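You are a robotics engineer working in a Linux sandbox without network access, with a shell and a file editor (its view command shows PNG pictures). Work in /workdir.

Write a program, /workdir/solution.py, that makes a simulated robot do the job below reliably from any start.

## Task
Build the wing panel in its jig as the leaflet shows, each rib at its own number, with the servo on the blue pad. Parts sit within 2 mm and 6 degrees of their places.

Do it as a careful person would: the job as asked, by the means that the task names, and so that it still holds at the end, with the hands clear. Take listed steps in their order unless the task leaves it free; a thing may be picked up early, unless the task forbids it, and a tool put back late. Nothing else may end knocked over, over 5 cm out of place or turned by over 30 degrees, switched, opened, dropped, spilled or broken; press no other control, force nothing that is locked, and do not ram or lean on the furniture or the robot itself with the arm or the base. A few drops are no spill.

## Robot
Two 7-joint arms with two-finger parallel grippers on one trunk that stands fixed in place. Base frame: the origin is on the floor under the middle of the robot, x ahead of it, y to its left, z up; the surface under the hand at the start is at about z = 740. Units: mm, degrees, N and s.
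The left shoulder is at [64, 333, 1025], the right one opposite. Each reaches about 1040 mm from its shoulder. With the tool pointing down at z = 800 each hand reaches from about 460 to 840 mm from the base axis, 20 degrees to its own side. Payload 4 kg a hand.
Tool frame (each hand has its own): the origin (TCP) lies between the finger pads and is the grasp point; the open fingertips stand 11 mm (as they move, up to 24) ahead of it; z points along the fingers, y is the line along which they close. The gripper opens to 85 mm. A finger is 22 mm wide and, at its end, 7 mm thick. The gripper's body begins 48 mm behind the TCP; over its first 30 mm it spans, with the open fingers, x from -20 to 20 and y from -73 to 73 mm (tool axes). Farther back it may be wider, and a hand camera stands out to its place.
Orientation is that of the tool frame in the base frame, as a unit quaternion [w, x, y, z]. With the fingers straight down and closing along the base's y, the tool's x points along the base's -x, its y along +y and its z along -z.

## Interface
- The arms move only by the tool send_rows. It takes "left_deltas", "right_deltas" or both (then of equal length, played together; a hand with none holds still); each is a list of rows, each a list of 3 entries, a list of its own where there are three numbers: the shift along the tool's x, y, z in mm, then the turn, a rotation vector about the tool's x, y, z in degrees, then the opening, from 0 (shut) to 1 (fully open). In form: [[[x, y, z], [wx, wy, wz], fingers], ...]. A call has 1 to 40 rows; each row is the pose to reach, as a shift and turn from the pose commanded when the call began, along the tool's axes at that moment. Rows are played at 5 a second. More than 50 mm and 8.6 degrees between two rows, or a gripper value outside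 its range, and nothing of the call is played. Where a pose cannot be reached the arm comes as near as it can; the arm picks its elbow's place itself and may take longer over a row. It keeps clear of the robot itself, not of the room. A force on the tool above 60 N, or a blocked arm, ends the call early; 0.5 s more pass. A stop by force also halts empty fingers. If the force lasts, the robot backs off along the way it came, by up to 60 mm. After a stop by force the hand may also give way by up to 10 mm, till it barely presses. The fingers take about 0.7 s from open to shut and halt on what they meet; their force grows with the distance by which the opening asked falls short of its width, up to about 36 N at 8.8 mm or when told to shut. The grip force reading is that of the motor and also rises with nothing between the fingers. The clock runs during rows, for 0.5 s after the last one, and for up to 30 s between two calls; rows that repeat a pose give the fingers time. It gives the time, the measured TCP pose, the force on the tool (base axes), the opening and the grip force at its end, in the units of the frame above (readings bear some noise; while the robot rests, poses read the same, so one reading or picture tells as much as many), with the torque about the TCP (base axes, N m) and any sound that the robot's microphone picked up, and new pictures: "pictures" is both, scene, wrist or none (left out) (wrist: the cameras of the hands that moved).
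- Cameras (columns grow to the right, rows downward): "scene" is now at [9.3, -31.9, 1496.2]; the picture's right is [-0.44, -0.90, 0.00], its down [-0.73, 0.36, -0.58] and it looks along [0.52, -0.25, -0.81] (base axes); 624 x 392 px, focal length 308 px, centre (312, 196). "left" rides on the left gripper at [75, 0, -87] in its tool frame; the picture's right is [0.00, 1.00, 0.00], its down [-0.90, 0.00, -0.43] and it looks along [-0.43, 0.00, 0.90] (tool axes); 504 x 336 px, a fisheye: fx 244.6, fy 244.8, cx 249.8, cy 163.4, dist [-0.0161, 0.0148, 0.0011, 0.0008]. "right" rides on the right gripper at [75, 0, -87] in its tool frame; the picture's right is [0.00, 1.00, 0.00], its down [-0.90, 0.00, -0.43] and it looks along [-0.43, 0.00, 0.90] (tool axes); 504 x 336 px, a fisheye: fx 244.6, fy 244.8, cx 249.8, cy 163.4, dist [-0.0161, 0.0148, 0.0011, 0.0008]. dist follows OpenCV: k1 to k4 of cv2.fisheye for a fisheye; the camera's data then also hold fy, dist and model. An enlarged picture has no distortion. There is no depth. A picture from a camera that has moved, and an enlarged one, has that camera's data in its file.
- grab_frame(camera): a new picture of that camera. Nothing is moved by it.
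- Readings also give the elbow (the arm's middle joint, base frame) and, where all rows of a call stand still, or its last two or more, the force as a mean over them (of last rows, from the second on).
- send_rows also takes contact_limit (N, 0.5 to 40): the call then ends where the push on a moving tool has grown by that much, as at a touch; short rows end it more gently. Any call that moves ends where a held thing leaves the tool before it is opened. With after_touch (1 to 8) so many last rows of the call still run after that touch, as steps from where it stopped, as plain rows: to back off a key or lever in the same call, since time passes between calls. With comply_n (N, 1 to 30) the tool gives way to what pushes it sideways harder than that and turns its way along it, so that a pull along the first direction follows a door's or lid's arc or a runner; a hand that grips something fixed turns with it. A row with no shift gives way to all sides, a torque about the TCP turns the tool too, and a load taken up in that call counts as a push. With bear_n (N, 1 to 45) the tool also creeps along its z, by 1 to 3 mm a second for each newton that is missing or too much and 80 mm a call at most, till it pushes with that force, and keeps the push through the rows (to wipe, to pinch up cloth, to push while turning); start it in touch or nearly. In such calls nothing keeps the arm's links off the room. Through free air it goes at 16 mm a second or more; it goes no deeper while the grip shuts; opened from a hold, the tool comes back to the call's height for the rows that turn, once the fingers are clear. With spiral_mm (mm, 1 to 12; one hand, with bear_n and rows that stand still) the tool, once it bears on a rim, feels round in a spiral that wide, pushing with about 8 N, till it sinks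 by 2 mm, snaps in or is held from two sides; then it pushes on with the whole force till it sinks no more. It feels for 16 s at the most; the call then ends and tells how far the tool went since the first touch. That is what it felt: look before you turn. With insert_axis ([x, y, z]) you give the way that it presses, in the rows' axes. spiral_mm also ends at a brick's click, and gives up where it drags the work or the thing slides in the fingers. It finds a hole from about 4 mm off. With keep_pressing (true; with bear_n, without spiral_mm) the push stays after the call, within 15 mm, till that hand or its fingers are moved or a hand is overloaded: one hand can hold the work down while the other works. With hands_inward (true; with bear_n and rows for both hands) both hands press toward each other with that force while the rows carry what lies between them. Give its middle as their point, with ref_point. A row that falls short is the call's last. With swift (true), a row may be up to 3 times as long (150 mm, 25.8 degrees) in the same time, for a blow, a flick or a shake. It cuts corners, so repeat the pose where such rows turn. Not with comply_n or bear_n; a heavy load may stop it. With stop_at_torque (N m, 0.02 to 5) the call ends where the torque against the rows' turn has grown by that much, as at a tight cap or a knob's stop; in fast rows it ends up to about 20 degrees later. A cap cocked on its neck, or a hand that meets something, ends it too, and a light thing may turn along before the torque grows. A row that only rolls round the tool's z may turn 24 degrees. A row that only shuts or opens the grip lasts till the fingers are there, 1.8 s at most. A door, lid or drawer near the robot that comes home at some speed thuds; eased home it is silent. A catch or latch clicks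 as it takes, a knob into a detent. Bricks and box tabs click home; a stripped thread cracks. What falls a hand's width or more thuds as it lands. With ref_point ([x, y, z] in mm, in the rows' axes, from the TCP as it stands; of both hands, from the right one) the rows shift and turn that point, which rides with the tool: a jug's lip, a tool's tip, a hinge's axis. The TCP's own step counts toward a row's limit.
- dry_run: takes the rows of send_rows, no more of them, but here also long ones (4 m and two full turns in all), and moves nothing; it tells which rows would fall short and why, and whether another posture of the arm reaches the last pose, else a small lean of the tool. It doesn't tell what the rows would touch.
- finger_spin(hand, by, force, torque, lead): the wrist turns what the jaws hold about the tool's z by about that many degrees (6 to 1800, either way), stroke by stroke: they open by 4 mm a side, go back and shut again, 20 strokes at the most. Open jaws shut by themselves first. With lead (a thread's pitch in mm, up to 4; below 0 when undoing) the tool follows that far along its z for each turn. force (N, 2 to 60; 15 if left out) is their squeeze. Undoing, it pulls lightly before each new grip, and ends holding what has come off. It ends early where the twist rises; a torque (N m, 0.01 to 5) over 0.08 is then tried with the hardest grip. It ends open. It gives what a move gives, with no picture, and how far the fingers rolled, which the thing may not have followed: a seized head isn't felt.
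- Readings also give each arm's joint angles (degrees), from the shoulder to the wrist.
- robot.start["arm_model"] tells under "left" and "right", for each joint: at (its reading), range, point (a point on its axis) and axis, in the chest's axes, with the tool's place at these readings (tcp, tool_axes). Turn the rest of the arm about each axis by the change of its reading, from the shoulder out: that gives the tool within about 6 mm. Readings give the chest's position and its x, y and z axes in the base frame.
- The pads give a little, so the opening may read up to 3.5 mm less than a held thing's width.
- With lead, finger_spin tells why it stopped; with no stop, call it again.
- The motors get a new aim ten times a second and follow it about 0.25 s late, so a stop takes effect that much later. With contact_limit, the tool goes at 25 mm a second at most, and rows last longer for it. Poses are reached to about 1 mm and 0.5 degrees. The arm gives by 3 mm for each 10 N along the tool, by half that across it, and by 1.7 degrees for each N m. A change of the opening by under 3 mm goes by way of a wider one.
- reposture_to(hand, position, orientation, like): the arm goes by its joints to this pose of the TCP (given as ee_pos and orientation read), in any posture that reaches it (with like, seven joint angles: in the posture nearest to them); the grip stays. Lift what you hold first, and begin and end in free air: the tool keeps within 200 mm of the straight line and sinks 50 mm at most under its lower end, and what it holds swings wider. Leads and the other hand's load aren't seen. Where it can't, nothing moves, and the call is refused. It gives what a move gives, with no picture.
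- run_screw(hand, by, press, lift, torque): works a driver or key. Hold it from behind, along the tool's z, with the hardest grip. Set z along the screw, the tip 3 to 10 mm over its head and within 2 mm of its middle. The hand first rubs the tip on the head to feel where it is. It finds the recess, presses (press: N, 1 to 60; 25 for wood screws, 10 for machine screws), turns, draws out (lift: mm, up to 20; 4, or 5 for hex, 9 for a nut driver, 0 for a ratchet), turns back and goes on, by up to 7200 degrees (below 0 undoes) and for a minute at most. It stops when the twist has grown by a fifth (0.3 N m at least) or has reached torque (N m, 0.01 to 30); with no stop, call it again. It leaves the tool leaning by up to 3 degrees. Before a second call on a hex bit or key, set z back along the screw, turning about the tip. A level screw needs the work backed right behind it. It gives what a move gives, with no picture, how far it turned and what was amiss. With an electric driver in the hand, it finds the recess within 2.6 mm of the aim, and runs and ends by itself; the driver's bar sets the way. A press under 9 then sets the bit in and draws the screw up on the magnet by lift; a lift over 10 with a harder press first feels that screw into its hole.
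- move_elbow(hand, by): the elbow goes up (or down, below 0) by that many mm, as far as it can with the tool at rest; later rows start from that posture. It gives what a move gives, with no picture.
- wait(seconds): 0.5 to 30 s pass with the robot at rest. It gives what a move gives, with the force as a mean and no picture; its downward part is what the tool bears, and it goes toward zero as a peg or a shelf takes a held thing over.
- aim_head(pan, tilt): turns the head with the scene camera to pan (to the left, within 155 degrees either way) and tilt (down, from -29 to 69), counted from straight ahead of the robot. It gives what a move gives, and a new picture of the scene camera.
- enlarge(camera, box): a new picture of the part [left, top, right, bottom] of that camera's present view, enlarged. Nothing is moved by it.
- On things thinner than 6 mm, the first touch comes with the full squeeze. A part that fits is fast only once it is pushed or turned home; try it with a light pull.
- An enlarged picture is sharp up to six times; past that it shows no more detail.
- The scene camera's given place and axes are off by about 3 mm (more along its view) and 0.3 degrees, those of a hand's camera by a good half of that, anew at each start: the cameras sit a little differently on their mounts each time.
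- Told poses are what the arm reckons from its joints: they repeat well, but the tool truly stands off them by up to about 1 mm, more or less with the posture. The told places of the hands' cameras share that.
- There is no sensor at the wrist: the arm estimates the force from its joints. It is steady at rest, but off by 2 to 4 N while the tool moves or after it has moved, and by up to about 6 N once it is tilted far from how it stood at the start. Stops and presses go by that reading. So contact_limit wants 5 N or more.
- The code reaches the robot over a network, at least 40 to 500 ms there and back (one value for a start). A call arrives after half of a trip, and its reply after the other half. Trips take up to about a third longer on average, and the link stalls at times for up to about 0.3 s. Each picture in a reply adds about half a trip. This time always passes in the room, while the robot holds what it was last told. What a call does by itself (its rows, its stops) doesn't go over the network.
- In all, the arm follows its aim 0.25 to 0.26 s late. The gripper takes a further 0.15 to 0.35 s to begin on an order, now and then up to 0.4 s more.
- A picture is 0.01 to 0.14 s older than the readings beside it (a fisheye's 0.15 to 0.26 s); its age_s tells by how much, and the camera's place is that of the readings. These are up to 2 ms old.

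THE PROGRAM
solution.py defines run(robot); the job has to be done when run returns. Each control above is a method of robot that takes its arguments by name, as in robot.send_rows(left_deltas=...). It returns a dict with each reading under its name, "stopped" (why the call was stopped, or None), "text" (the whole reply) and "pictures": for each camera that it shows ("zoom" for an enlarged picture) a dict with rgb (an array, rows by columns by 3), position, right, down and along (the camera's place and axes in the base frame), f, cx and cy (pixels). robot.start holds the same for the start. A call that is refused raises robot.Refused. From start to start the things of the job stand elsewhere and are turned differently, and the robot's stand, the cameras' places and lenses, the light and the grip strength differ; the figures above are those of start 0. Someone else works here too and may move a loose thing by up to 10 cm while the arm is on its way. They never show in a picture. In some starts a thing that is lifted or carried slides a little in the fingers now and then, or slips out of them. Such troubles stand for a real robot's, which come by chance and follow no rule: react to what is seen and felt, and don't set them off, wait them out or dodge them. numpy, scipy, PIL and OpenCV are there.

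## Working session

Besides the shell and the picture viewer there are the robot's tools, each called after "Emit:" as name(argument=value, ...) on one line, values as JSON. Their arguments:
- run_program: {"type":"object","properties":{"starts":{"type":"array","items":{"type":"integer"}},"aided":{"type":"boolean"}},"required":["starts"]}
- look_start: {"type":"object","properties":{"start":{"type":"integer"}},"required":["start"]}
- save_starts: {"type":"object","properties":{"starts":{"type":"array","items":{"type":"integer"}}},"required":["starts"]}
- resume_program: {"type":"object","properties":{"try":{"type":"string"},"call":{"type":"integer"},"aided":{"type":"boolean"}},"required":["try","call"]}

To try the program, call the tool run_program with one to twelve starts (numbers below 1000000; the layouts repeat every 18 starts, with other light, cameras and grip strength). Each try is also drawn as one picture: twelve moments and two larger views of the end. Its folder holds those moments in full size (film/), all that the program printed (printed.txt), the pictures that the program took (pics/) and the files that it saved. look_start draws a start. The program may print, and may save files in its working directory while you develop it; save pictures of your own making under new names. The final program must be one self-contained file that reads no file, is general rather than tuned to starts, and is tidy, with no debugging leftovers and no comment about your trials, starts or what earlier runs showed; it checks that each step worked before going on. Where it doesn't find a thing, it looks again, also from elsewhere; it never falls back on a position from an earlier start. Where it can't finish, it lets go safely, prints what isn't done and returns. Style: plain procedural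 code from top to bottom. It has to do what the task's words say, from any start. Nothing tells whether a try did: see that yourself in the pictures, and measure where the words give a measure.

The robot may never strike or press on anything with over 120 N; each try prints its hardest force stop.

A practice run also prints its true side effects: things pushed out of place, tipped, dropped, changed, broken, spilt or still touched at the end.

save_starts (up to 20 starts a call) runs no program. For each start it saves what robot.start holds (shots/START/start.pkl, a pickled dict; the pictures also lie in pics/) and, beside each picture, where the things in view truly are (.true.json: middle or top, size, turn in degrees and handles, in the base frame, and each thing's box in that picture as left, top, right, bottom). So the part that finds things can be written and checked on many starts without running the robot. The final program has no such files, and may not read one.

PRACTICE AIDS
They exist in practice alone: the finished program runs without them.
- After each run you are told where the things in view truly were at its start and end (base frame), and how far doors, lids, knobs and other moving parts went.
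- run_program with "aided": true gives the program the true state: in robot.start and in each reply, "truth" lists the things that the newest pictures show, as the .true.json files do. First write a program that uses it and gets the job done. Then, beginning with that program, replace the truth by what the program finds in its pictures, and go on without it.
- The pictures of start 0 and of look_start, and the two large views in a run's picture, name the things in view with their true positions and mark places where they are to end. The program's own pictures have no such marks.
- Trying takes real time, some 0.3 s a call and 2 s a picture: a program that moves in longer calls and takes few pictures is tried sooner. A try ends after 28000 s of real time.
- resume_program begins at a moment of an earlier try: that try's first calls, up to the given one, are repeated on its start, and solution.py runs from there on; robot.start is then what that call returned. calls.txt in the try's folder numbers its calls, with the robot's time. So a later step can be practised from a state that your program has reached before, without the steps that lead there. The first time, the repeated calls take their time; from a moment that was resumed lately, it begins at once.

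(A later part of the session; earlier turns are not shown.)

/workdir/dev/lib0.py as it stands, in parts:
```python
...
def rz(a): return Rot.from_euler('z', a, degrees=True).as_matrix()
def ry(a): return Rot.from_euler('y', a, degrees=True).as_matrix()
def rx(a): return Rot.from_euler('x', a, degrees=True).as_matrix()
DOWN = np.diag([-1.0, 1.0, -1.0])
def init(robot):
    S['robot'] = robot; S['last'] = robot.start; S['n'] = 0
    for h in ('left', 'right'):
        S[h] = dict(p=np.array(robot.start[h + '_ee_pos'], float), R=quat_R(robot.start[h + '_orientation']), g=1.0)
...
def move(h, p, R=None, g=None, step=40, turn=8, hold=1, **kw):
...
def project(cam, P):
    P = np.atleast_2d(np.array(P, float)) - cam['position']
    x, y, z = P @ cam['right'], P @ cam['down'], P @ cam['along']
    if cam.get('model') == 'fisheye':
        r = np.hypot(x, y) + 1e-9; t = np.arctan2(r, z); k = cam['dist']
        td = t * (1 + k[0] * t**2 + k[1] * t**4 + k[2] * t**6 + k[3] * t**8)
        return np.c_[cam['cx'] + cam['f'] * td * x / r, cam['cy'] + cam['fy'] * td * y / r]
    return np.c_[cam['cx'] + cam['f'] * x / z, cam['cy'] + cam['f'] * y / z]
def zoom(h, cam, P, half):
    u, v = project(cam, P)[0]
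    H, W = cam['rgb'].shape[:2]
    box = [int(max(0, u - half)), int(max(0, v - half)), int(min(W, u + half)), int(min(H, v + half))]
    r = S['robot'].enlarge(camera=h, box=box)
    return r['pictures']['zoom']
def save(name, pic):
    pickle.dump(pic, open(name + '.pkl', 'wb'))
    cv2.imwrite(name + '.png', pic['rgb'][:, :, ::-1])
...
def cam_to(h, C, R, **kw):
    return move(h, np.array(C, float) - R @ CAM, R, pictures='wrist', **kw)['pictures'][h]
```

Emit:
run_program(starts=[0], aided=true)

```text
start 0: the program ran to its end; ended at 21 s after 22 calls; force stops 0; side effects: none; picture: runs/003_start0/film.png
truly, at the start (base frame, mm): leading edge strip middle [540.0, -512.0, 765.0], turned -180.0 degrees; dark comb spar middle [540.0, -543.0, 767.0], turned 180.0 degrees; red comb spar middle [540.0, -572.0, 765.0], turned 180.0 degrees; trailing edge strip middle [540.0, -608.0, 763.0], turned -180.0 degrees; carbon spar middle [540.0, -644.0, 763.0], turned 180.0 degrees; spruce stringer middle [540.0, -673.0, 763.0], turned 180.0 degrees; spruce stringer middle [540.0, -702.0, 763.0], turned 180.0 degrees; wing rib middle [622.0, 25.0, 767.0], turned -90.0 degrees; wing rib middle [622.0, 105.0, 767.0], turned -90.0 degrees; wing rib middle [622.0, -15.0, 767.0], turned -90.0 degrees; wing rib middle [622.0, 65.0, 767.0], turned -90.0 degrees; wing rib middle [438.0, 85.0, 767.0], turned -90.0 degrees; wing rib middle [438.0, 5.0, 767.0], turned -90.0 degrees; wing rib middle [438.0, 125.0, 767.0], turned -90.0 degrees; wing rib middle [438.0, -35.0, 767.0], turned -90.0 degrees; wing rib middle [438.0, 45.0, 767.0], turned -90.0 degrees
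truly, at the end (base frame, mm): leading edge strip middle [540.0, -512.0, 765.0], turned -180.0 degrees; dark comb spar middle [540.0, -543.0, 767.0], turned 180.0 degrees; red comb spar middle [540.0, -572.0, 765.0], turned 180.0 degrees; trailing edge strip middle [540.0, -608.0, 763.0], turned -180.0 degrees; carbon spar middle [540.0, -644.0, 763.0], turned 180.0 degrees; spruce stringer middle [540.0, -673.0, 763.0], turned 180.0 degrees; spruce stringer middle [540.0, -702.0, 763.0], turned 180.0 degrees; wing rib middle [622.0, 25.0, 767.0], turned -90.0 degrees; wing rib middle [622.0, 105.0, 767.0], turned -90.0 degrees; wing rib middle [622.0, -15.0, 767.0], turned -90.0 degrees; wing rib middle [622.0, 65.0, 767.0], turned -90.0 degrees; wing rib middle [438.0, 85.0, 767.0], turned -90.0 degrees; wing rib middle [438.0, 5.0, 767.0], turned -90.0 degrees; wing rib middle [438.0, 125.0, 767.0], turned -90.0 degrees; wing rib middle [438.0, -35.0, 767.0], turned -90.0 degrees; wing rib middle [438.0, 45.0, 767.0], turned -90.0 degrees
left [ 450  300 1080] -> [450.1, 299.8, 1079.8] [0.0, 0.0, 1.0, 0.0] [-0.3, -0.3, 1.2] 85.2 None [2.5, 11.1, -2.0, 87.8, 0.4, 81.1, 175.4] t 3.0
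right [ 634.6 -230.  1051.5] -> [634.1, -230.1, 1052.0] [0.382, -0.001, 0.924, 0.0] [1.4, 1.1, -1.3] 85.2 None [58.7, 18.8, 56.3, 108.7, -29.2, 17.4, -165.7] t 5.8
right [ 475. -290.  873.] -> [474.4, -289.8, 873.7] [-0.001, 0.0, 1.0, 0.002] [0.2, -0.8, 1.1] 85.2 None [41.3, 34.7, 53.7, 108.3, -34.4, 54.8, -151.5] t 16.0
```

```bash
cd /workdir; cat > dev/mont.py <<'E'
import sys, cv2, numpy as np
# usage: mont.py out cols [r180] files...
out, cols = sys.argv[1], int(sys.argv[2]); fs = sys.argv[3:]
rot = False; sc = 1.0
while fs[0].startswith('@'):
    if fs[0] == '@r': rot = True
    else: sc = float(fs[0][1:])
    fs = fs[1:]
ims = [cv2.imread(f) for f in fs]
if rot: ims = [i[::-1, ::-1].copy() for i in ims]
if sc != 1: ims = [cv2.resize(i, None, fx=sc, fy=sc, interpolation=cv2.INTER_AREA if sc < 1 else cv2.INTER_CUBIC) for i in ims]
H = max(i.shape[0] for i in ims); W = max(i.shape[1] for i in ims)
M = np.zeros((H * ((len(ims) + cols - 1) // cols), W * cols, 3), np.uint8)
for k, i in enumerate(ims):
    cv2.putText(i, fs[k].split('/')[-1][:-4], (3, 12), 0, 0.4, (0, 255, 255), 1)
    M[k // cols * H:k // cols * H + i.shape[0], k % cols * W:k % cols * W + i.shape[1]] = i
cv2.imwrite(out, M)
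E
R=runs/003_start0; ls $R; python3 dev/mont.py v/a.png 4 @r $R/leaf{3,2,1,0}2.png $R/leaf{3,2,1,0}1.png $R/leaf{3,2,1,0}0.png;  python3 dev/mont.py v/b.png 3 $R/jig.png $R/jig?.png $R/leaf.png
```

```text
calls.txt
film
film.png
jig.pkl
jig.png
jig0.pkl
jig0.png
jig1.pkl
jig1.png
jig2.pkl
jig2.png
jig3.pkl
jig3.png
jig4.pkl
jig4.png
jig5.pkl
jig5.png
jig6.pkl
jig6.png
leaf.pkl
leaf.png
leaf00.pkl
leaf00.png
leaf01.pkl
leaf01.png
leaf02.pkl
leaf02.png
leaf10.pkl
leaf10.png
leaf11.pkl
leaf11.png
leaf12.pkl
leaf12.png
leaf20.pkl
leaf20.png
leaf21.pkl
leaf21.png
leaf22.pkl
leaf22.png
leaf30.pkl
leaf30.png
leaf31.pkl
leaf31.png
leaf32.pkl
leaf32.png
pics
printed.txt
solution.py
```

View /workdir/v/a.png

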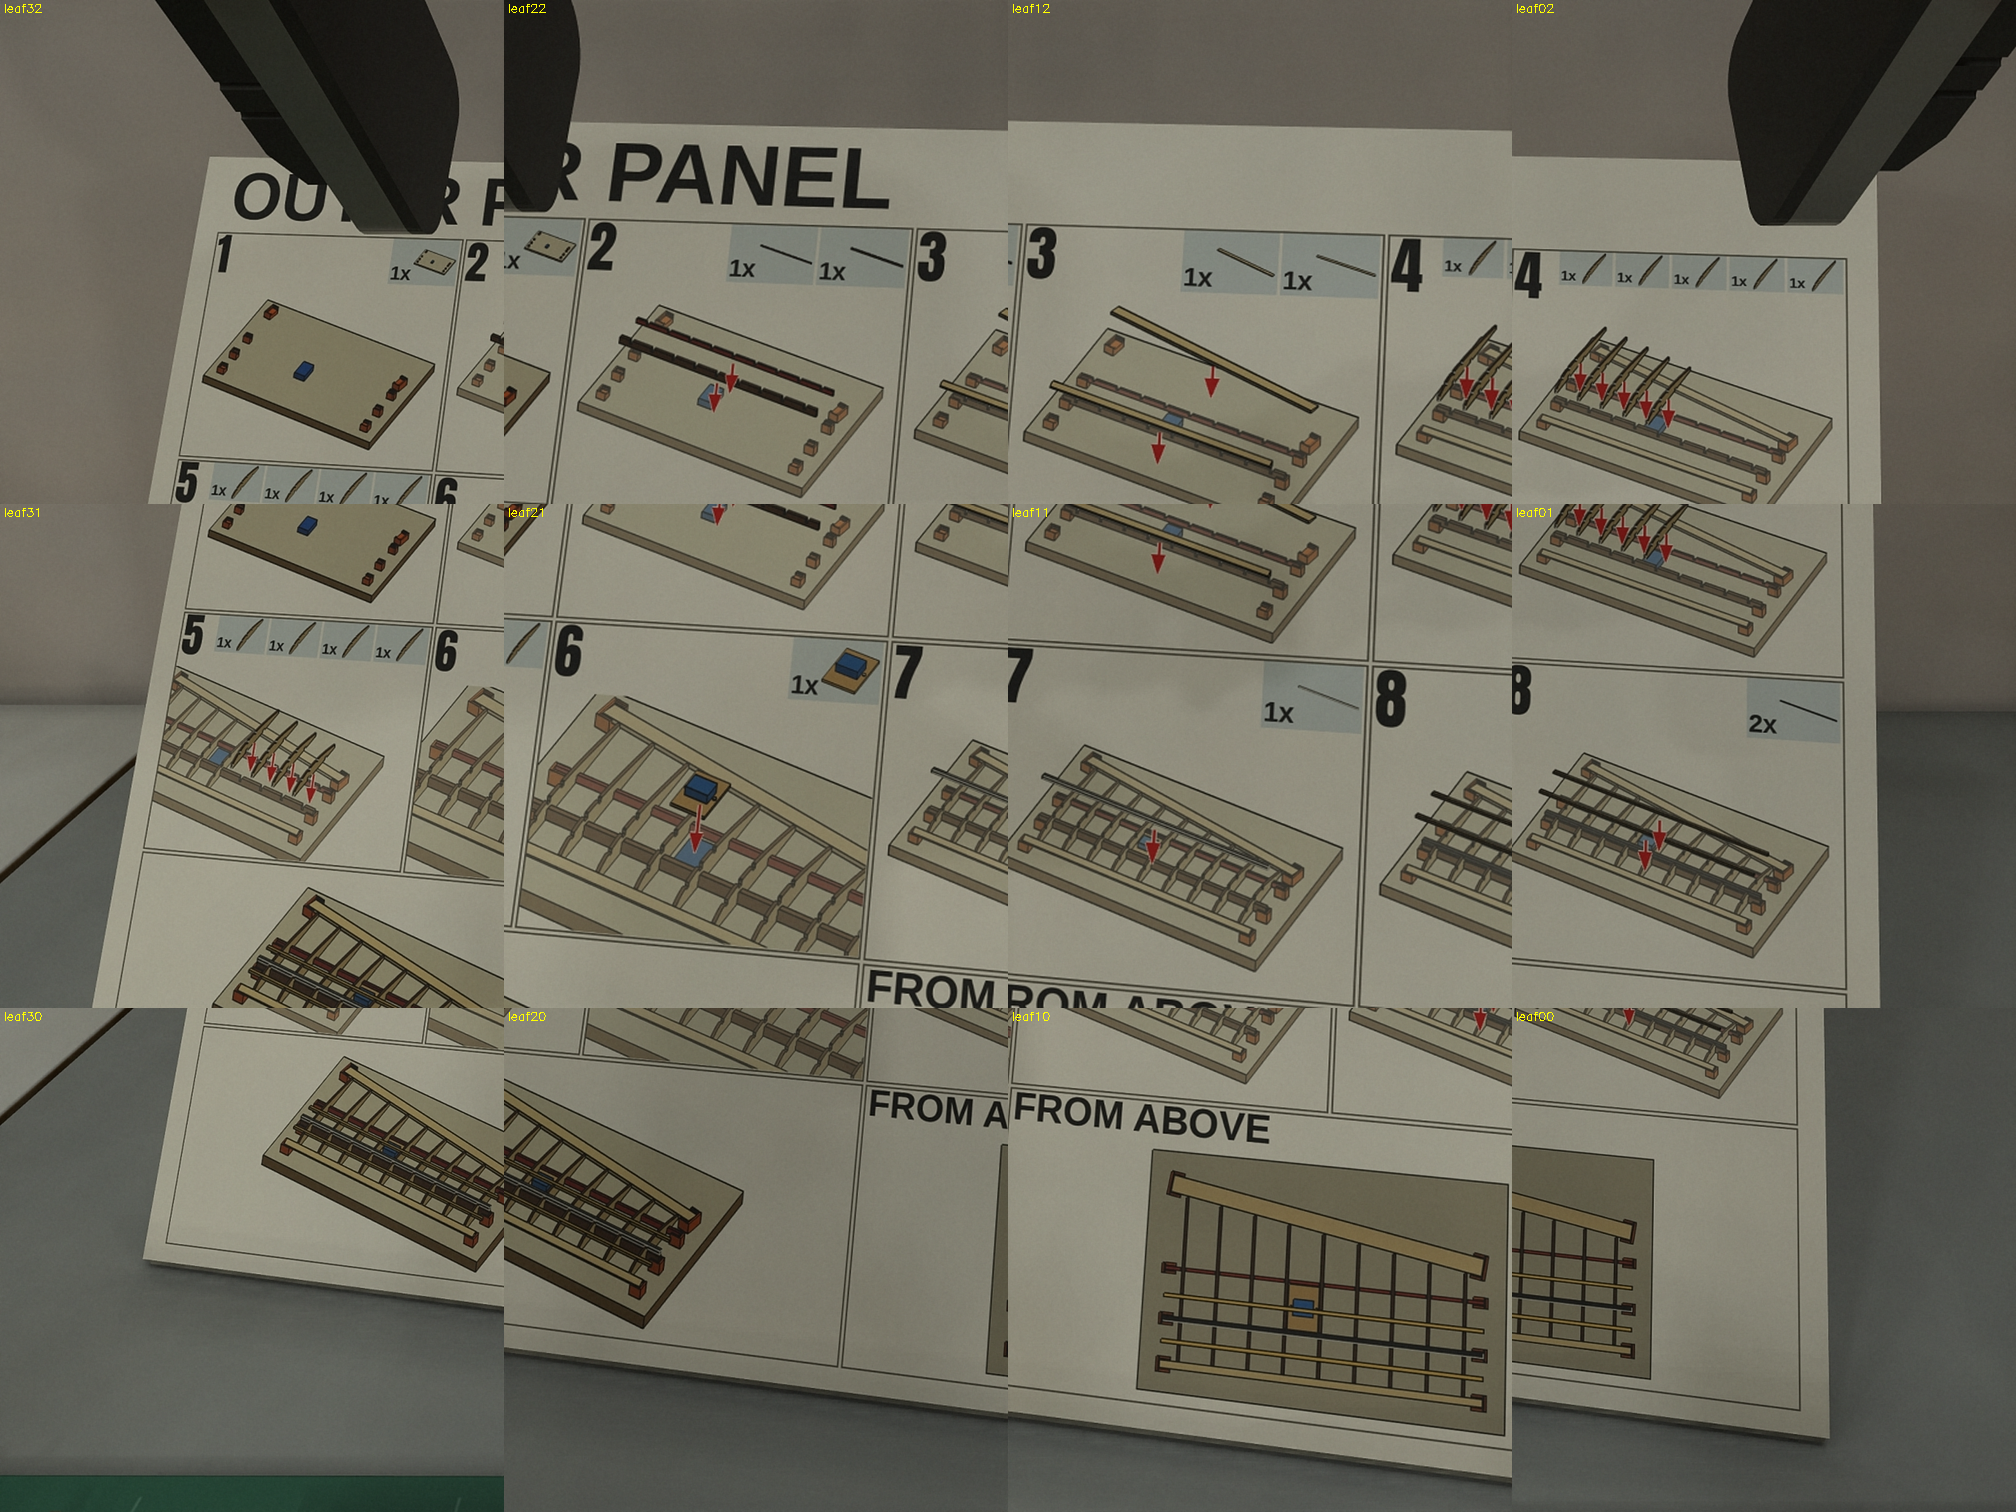

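View /workdir/v/b.png

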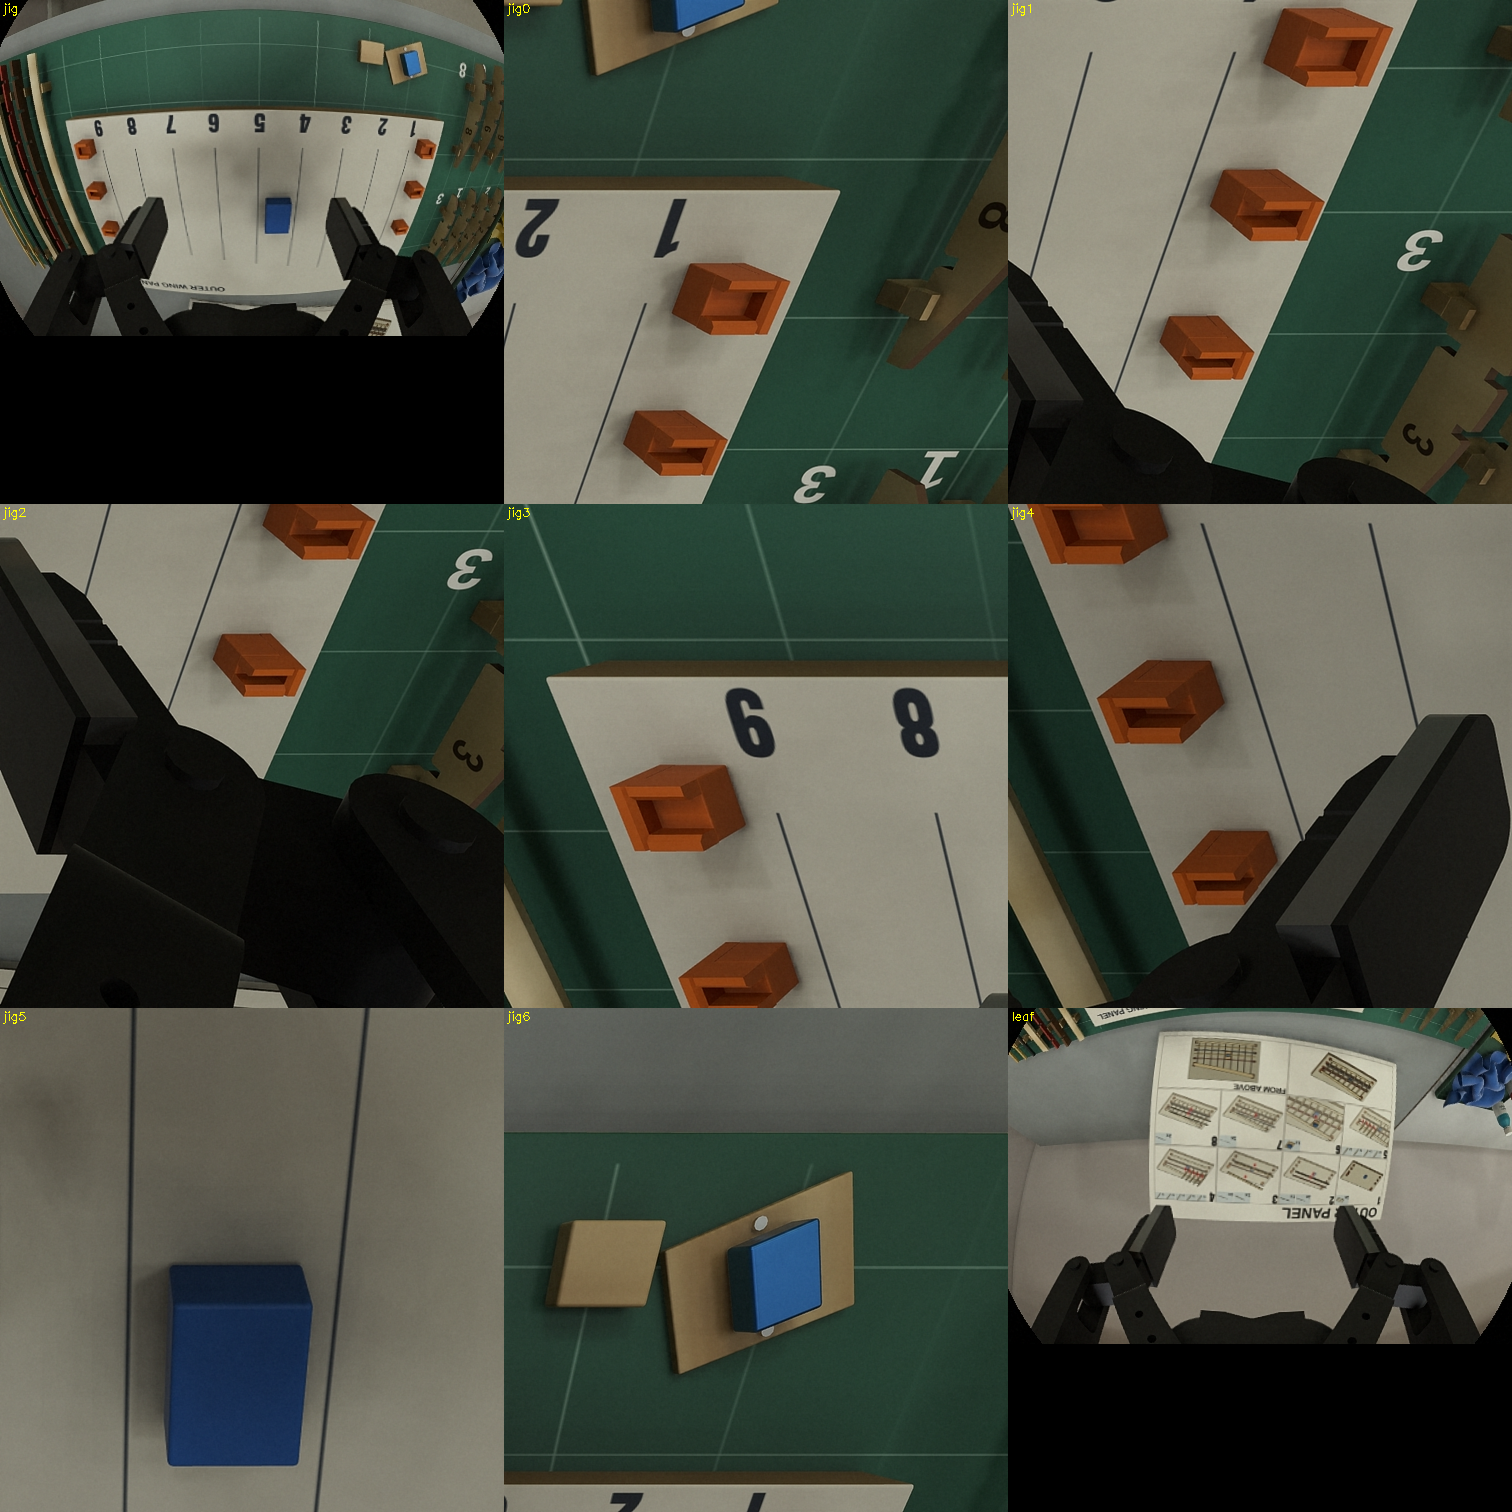

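```bash
cd /workdir; cat dev/lib0.py > solution.py; cat >> solution.py <<'E'
def run(robot):
    init(robot)
    r = move('left', [450, 350, 1080])
    # ribs from the -y side
    R = rz(90) @ ry(-35) @ DOWN
    move('right', [520, -250, 1000], rz(90) @ DOWN)
    cam = cam_to('right', [438, -215, 880], R); save('a', cam)
    for i, x in enumerate((398, 438, 478)):
        save(f'a{i}', zoom('right', cam, [x, -35, 767], 42))
    save('a3', zoom('right', cam, [388, -130, 750], 50))
    cam = cam_to('right', [622, -200, 885], R); save('b', cam)
    for i, x in enumerate((570, 622, 674)):
        save(f'b{i}', zoom('right', cam, [x, -15, 767], 42))
    save('b3', zoom('right', cam, [640, -100, 760], 42))
    move('right', [520, -300, 1000], rz(90) @ DOWN)
    cam = cam_to('right', [540, -420, 900], rz(90) @ ry(-25) @ DOWN); save('c', cam)
    save('c0', zoom('right', cam, [540, -260, 760], 42))
    move('right', [520, -330, 1000], rz(-90+180) @ DOWN)
    move('right', [520, -330, 1000], DOWN)
    move('right', [520, -400, 1000], rz(-90) @ DOWN)
    cam = cam_to('right', [540, -440, 900], rz(-90) @ ry(-15) @ DOWN); save('d', cam)
    for i, x in enumerate((380, 460, 540, 620, 700)):
        save(f'd{i}', zoom('right', cam, [x, -570, 767], 50))
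E
```

```text
(no output)
```

Emit:
run_program(starts=[0])

```text
start 0: the program ran to its end; ended at 36 s after 24 calls; force stops 0; side effects: none; picture: runs/004_start0/film.png
truly, at the start (base frame, mm): leading edge strip middle [540.0, -512.0, 765.0], turned -180.0 degrees; dark comb spar middle [540.0, -543.0, 767.0], turned 180.0 degrees; red comb spar middle [540.0, -572.0, 765.0], turned 180.0 degrees; trailing edge strip middle [540.0, -608.0, 763.0], turned -180.0 degrees; carbon spar middle [540.0, -644.0, 763.0], turned 180.0 degrees; spruce stringer middle [540.0, -673.0, 763.0], turned 180.0 degrees; spruce stringer middle [540.0, -702.0, 763.0], turned 180.0 degrees; wing rib middle [622.0, 25.0, 767.0], turned -90.0 degrees; wing rib middle [622.0, 105.0, 767.0], turned -90.0 degrees; wing rib middle [622.0, -15.0, 767.0], turned -90.0 degrees; wing rib middle [622.0, 65.0, 767.0], turned -90.0 degrees; wing rib middle [438.0, 85.0, 767.0], turned -90.0 degrees; wing rib middle [438.0, 5.0, 767.0], turned -90.0 degrees; wing rib middle [438.0, 125.0, 767.0], turned -90.0 degrees; wing rib middle [438.0, -35.0, 767.0], turned -90.0 degrees; wing rib middle [438.0, 45.0, 767.0], turned -90.0 degrees
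truly, at the end (base frame, mm): leading edge strip middle [540.0, -512.0, 765.0], turned -180.0 degrees; dark comb spar middle [540.0, -543.0, 767.0], turned 180.0 degrees; red comb spar middle [540.0, -572.0, 765.0], turned 180.0 degrees; trailing edge strip middle [540.0, -608.0, 763.0], turned -180.0 degrees; carbon spar middle [540.0, -644.0, 763.0], turned 180.0 degrees; spruce stringer middle [540.0, -673.0, 763.0], turned 180.0 degrees; spruce stringer middle [540.0, -702.0, 763.0], turned 180.0 degrees; wing rib middle [622.0, 25.0, 767.0], turned -90.0 degrees; wing rib middle [622.0, 105.0, 767.0], turned -90.0 degrees; wing rib middle [622.0, -15.0, 767.0], turned -90.0 degrees; wing rib middle [622.0, 65.0, 767.0], turned -90.0 degrees; wing rib middle [438.0, 85.0, 767.0], turned -90.0 degrees; wing rib middle [438.0, 5.0, 767.0], turned -90.0 degrees; wing rib middle [438.0, 125.0, 767.0], turned -90.0 degrees; wing rib middle [438.0, -35.0, 767.0], turned -90.0 degrees; wing rib middle [438.0, 45.0, 767.0], turned -90.0 degrees
left [ 450  350 1080] -> [449.9, 350.0, 1080.3] [0.0, 0.0, 1.0, 0.0] [1.2, 0.1, 1.3] 85.2 None [-29.5, 13.7, -33.9, 87.0, 7.6, 81.6, 175.2] t 3.6
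right [ 520 -250 1000] -> [519.3, -249.3, 1000.2] [-0.001, 0.707, -0.707, -0.003] [-2.5, -0.5, 1.9] 85.2 None [28.5, 24.9, 28.6, 85.7, -12.4, 72.7, -88.5] t 7.1
right [ 438.  -103.7  851.8] -> [437.0, -103.5, 852.6] [0.211, -0.674, 0.675, 0.212] [-0.2, 0.2, 2.0] 85.2 None [7.6, 32.4, 0.4, 118.1, -59.0, 41.6, -47.7] t 9.4
right [622.  -88.7 856.8] -> [621.1, -88.2, 856.9] [-0.213, 0.674, -0.674, -0.214] [-2.5, -1.7, 0.9] 85.2 None [9.9, 48.7, 6.5, 79.1, -48.1, 59.3, -67.5] t 14.2
right [ 520 -300 1000] -> [519.7, -299.7, 1000.3] [0.003, -0.706, 0.708, 0.002] [-1.0, 0.1, -0.2] 85.2 None [21.0, 23.6, 26.0, 87.1, -11.1, 71.7, -83.5] t 19.4
right [ 540.  -315.3  852.8] -> [539.0, -315.0, 853.3] [-0.155, 0.691, -0.69, -0.154] [-2.3, 0.2, 2.8] 85.2 None [-5.1, 39.4, 13.7, 95.1, -38.5, 60.5, -49.9] t 21.2
right [ 520 -330 1000] -> [520.1, -330.4, 1001.0] [0.003, -0.706, 0.708, 0.001] [0.5, 0.2, 0.8] 85.2 None [17.4, 23.5, 26.3, 87.1, -11.1, 71.7, -79.6] t 24.0
right [ 520 -330 1000] -> [519.6, -330.2, 1000.5] [0.0, 0.0, 1.0, -0.003] [-1.0, -0.5, 1.5] 85.2 None [31.5, 27.4, 48.7, 87.7, -20.8, 74.4, -160.4] t 27.5
right [ 520 -400 1000] -> [519.6, -377.2, 999.6] [0.0, 0.502, 0.865, 0.001] [0.0, 1.5, 0.8] 85.2 None [33.6, 69.1, 118.5, 87.6, -67.7, 117.5, -175.4] t 30.2
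right [ 540.  -535.   835.4] -> [602.6, -484.8, 835.1] [0.112, 0.497, 0.858, -0.065] [-0.2, 0.2, 0.6] 85.2 None [28.5, 86.1, 107.5, 92.5, -86.5, 92.4, -175.1] t 32.5
```

```bash
cd /workdir; R=runs/004_start0; python3 dev/mont.py v/a.png 3 @r $R/a{2,1,0}.png $R/b{2,1,0}.png $R/a3.png $R/b3.png $R/c0.png;  python3 dev/mont.py v/b.png 3 $R/d.png $R/d?.png
```

```text
(no output)
```

View /workdir/v/a.png

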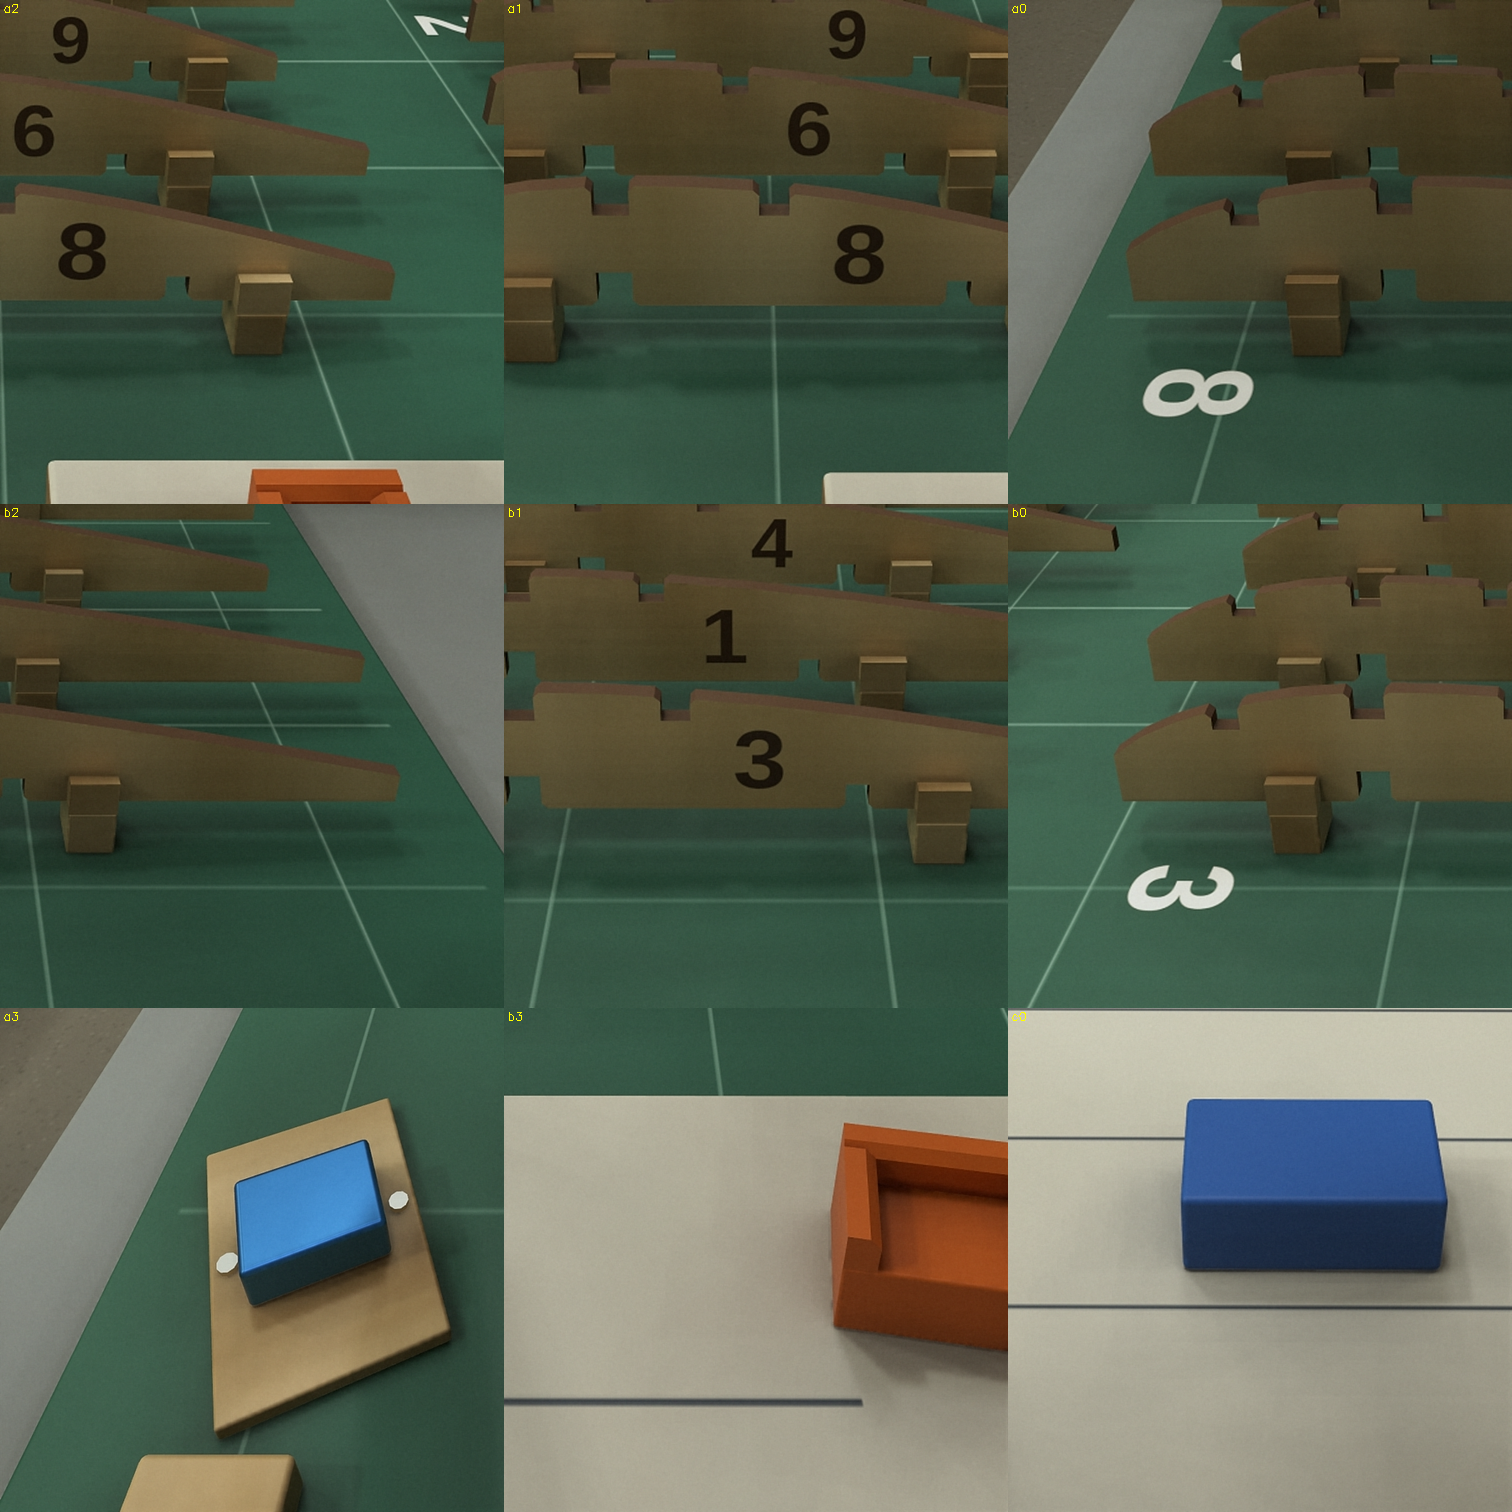

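View /workdir/v/b.png

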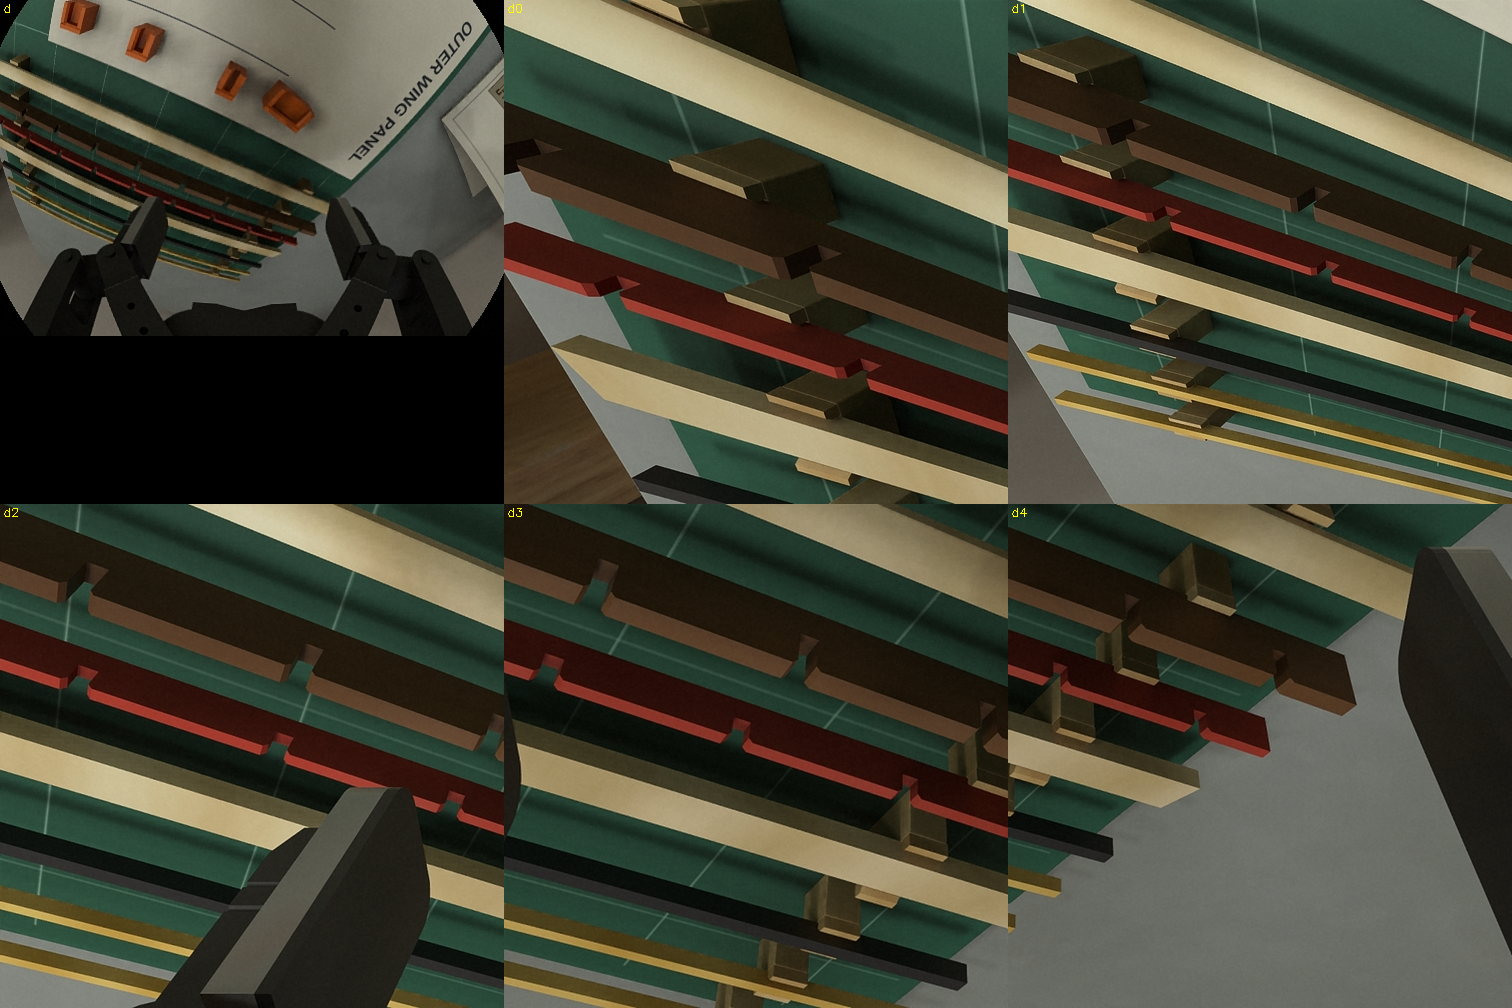

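```bash
cd /workdir; cat > dev/tools.py <<'E'
import sys, pickle, json, numpy as np, cv2
sys.path.insert(0, '/workdir/dev')
from lib0 import project
def load(f):
    return pickle.load(open(f + '.pkl', 'rb'))
def ortho(pics, O, U, V, ur, vr, res, gain=1.0, grid=5, lab=10):
    us = np.arange(ur[0], ur[1], 1 / res); vs = np.arange(vr[1], vr[0], -1 / res)
    P = np.array(O, float) + us[None, :, None] * np.array(U, float) + vs[:, None, None] * np.array(V, float)
    out = np.zeros((len(vs), len(us), 3), np.uint8); best = np.zeros(out.shape[:2])
    for p in pics:
        uv = project(p, P.reshape(-1, 3)).reshape(len(vs), len(us), 2).astype(np.float32) - 0.5
        H, W = p['rgb'].shape[:2]
        w = np.minimum(np.minimum(uv[..., 0], W - uv[..., 0]), np.minimum(uv[..., 1], H - uv[..., 1]))
        im = cv2.remap(p['rgb'], uv[..., 0], uv[..., 1], cv2.INTER_CUBIC)
        m = w > best; out[m] = im[m]; best[m] = w[m]
    out = np.clip(out[:, :, ::-1] * float(gain), 0, 255).astype(np.uint8).copy()
    if grid:
        for u in np.arange(np.ceil(ur[0] / grid) * grid, ur[1], grid):
            for v in np.arange(np.ceil(vr[0] / grid) * grid, vr[1], grid):
                x, y = int(round((u - ur[0]) * res)), int(round((vr[1] - v) * res))
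                cv2.drawMarker(out, (x, y), (255, 255, 0), cv2.MARKER_CROSS, 5, 1)
        for u in np.arange(np.ceil(ur[0] / lab) * lab, ur[1], lab):
            cv2.putText(out, '%d' % u, (int((u - ur[0]) * res) - 10, 11), 0, 0.4, (0, 255, 255), 1)
        for v in np.arange(np.ceil(vr[0] / lab) * lab, vr[1], lab):
            cv2.putText(out, '%d' % v, (0, int((vr[1] - v) * res) + 4), 0, 0.4, (0, 255, 255), 1)
    return out
def vstack(ims):
    W = max(i.shape[1] for i in ims)
    return np.vstack([np.pad(i, ((0, 2), (0, W - i.shape[1]), (0, 0))) for i in ims])
def hstack(ims):
    H = max(i.shape[0] for i in ims)
    return np.hstack([np.pad(i, ((0, H - i.shape[0]), (0, 2), (0, 0))) for i in ims])
E
cat > /tmp/a.py <<'E'
import sys; sys.path.insert(0,'/workdir/dev')
from tools import *
R='runs/004_start0/'
a=ortho([load(R+f'b{i}') for i in range(3)],[543,-16.5,757],[1,0,0],[0,0,1],(-5,165),(-18,26),10,2.2)
b=ortho([load(R+f'a{i}') for i in range(3)],[374,-36.5,757],[1,0,0],[0,0,1],(-5,165),(-18,26),10,2.2)
cv2.imwrite('v/a.png',vstack([a,b]))
E
python3 /tmp/a.py
```

```text
(no output)
```

View /workdir/v/a.png

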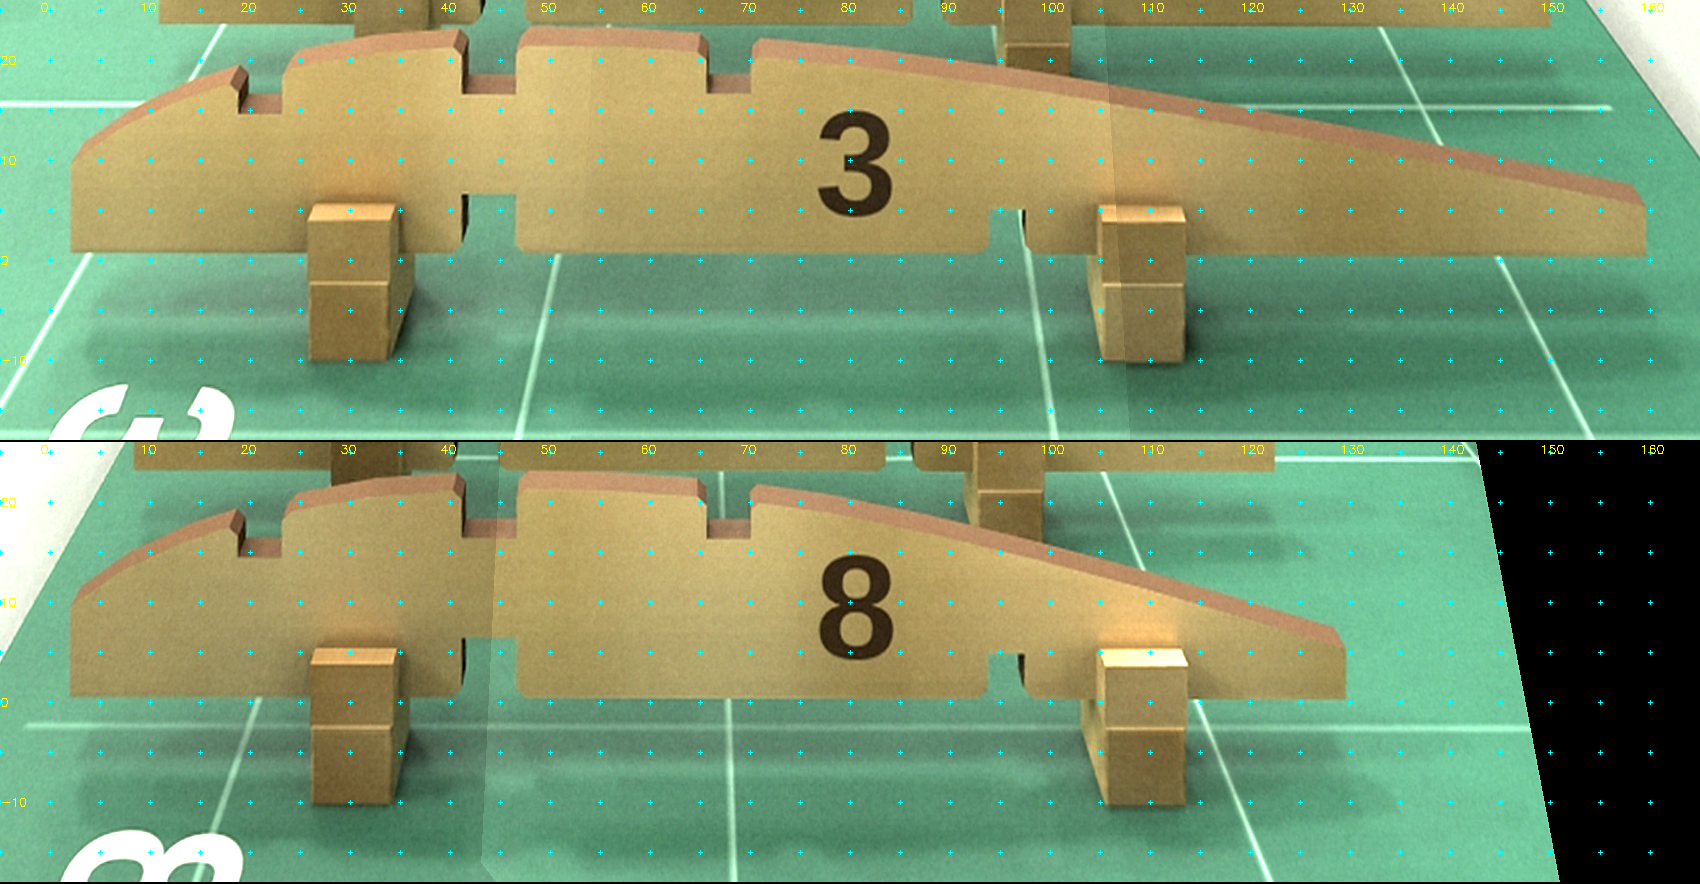

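```bash
cd /workdir; cat >> dev/lib0.py <<'E'
def pose(yaw, pitch=0, roll=0):
    return rz(yaw) @ ry(pitch) @ rx(roll) @ DOWN
E
cat dev/lib0.py > solution.py; cat >> solution.py <<'E'
def run(robot):
    init(robot)
    r = move('left', [450, 350, 1080])
    move('right', [480, -350, 1000], pose(90))
    move('right', [480, -350, 1000], pose(180), hold=0)
    for i in range(4):
        r = robot.wait(seconds=0.5); print(r['right_ee_pos'], r['right_orientation'], r['right_force'], r['time_s'])
    k = 0
    for x, y in ((460, -100), (525, -100), (635, -100), (560, -440), (480, -440), (520, -250)):
        cam = cam_to('right', [x, y, 890], pose(180), hold=4); save(f'top{k}', cam)
        save(f'topz{k}', zoom('right', cam, [x, y, 770], 50)); k += 1
    for k, (C, R) in enumerate((([540, -270, 1020], pose(180, 20)), ([540, -270, 1020], pose(90, 20)), ([540, -270, 1020], pose(135, 20)))):
        cam = cam_to('right', C, R, hold=4); save(f'all{k}', cam)
        for j, P in enumerate(([480, -150, 760], [610, -150, 760], [480, -390, 760], [610, -390, 760])):
            save(f'all{k}z{j}', zoom('right', cam, P, 85))
    cam = cam_to('right', [500, -250, 870], pose(90, -30), hold=4); save('ob0', cam)
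    for j, x in enumerate((460, 530, 635)):
        save(f'ob0z{j}', zoom('right', cam, [x, -100, 770], 45))
    move('right', [520, -300, 950], pose(180))
    cam = cam_to('right', [540, -290, 870], pose(270, -30), hold=4); save('ob1', cam)
    for j, x in enumerate((470, 560)):
        save(f'ob1z{j}', zoom('right', cam, [x, -440, 770], 45))
    cam = cam_to('right', [540, -420, 870], pose(270, -25), hold=4); save('ob2', cam)
    for j, x in enumerate((400, 470, 540, 610, 680)):
        save(f'ob2z{j}', zoom('right', cam, [x, -560, 767], 50))
    # fingers
    move('right', [500, -250, 900], pose(270))
    move('left', [450, 300, 1080], pose(60))
    cam = cam_to('left', [500, 50, 930], pose(90, 55), hold=4); save('f', cam)
    for g in (1.0, 0.7, 0.4, 0.25, 0.12, 0.0):
        r = move('right', [500, -250, 900], g=g, hold=6, pictures='wrist'); save(f'own{int(g*100)}', r['pictures']['right'])
        save(f'f{int(g*100)}', zoom('left', cam, [500, -250, 930], 70))
    move('right', [500, -250, 900], pose(180), hold=4)
    save('fside', zoom('left', cam, [530, -250, 950], 90))
E
```

```text
(no output)
```

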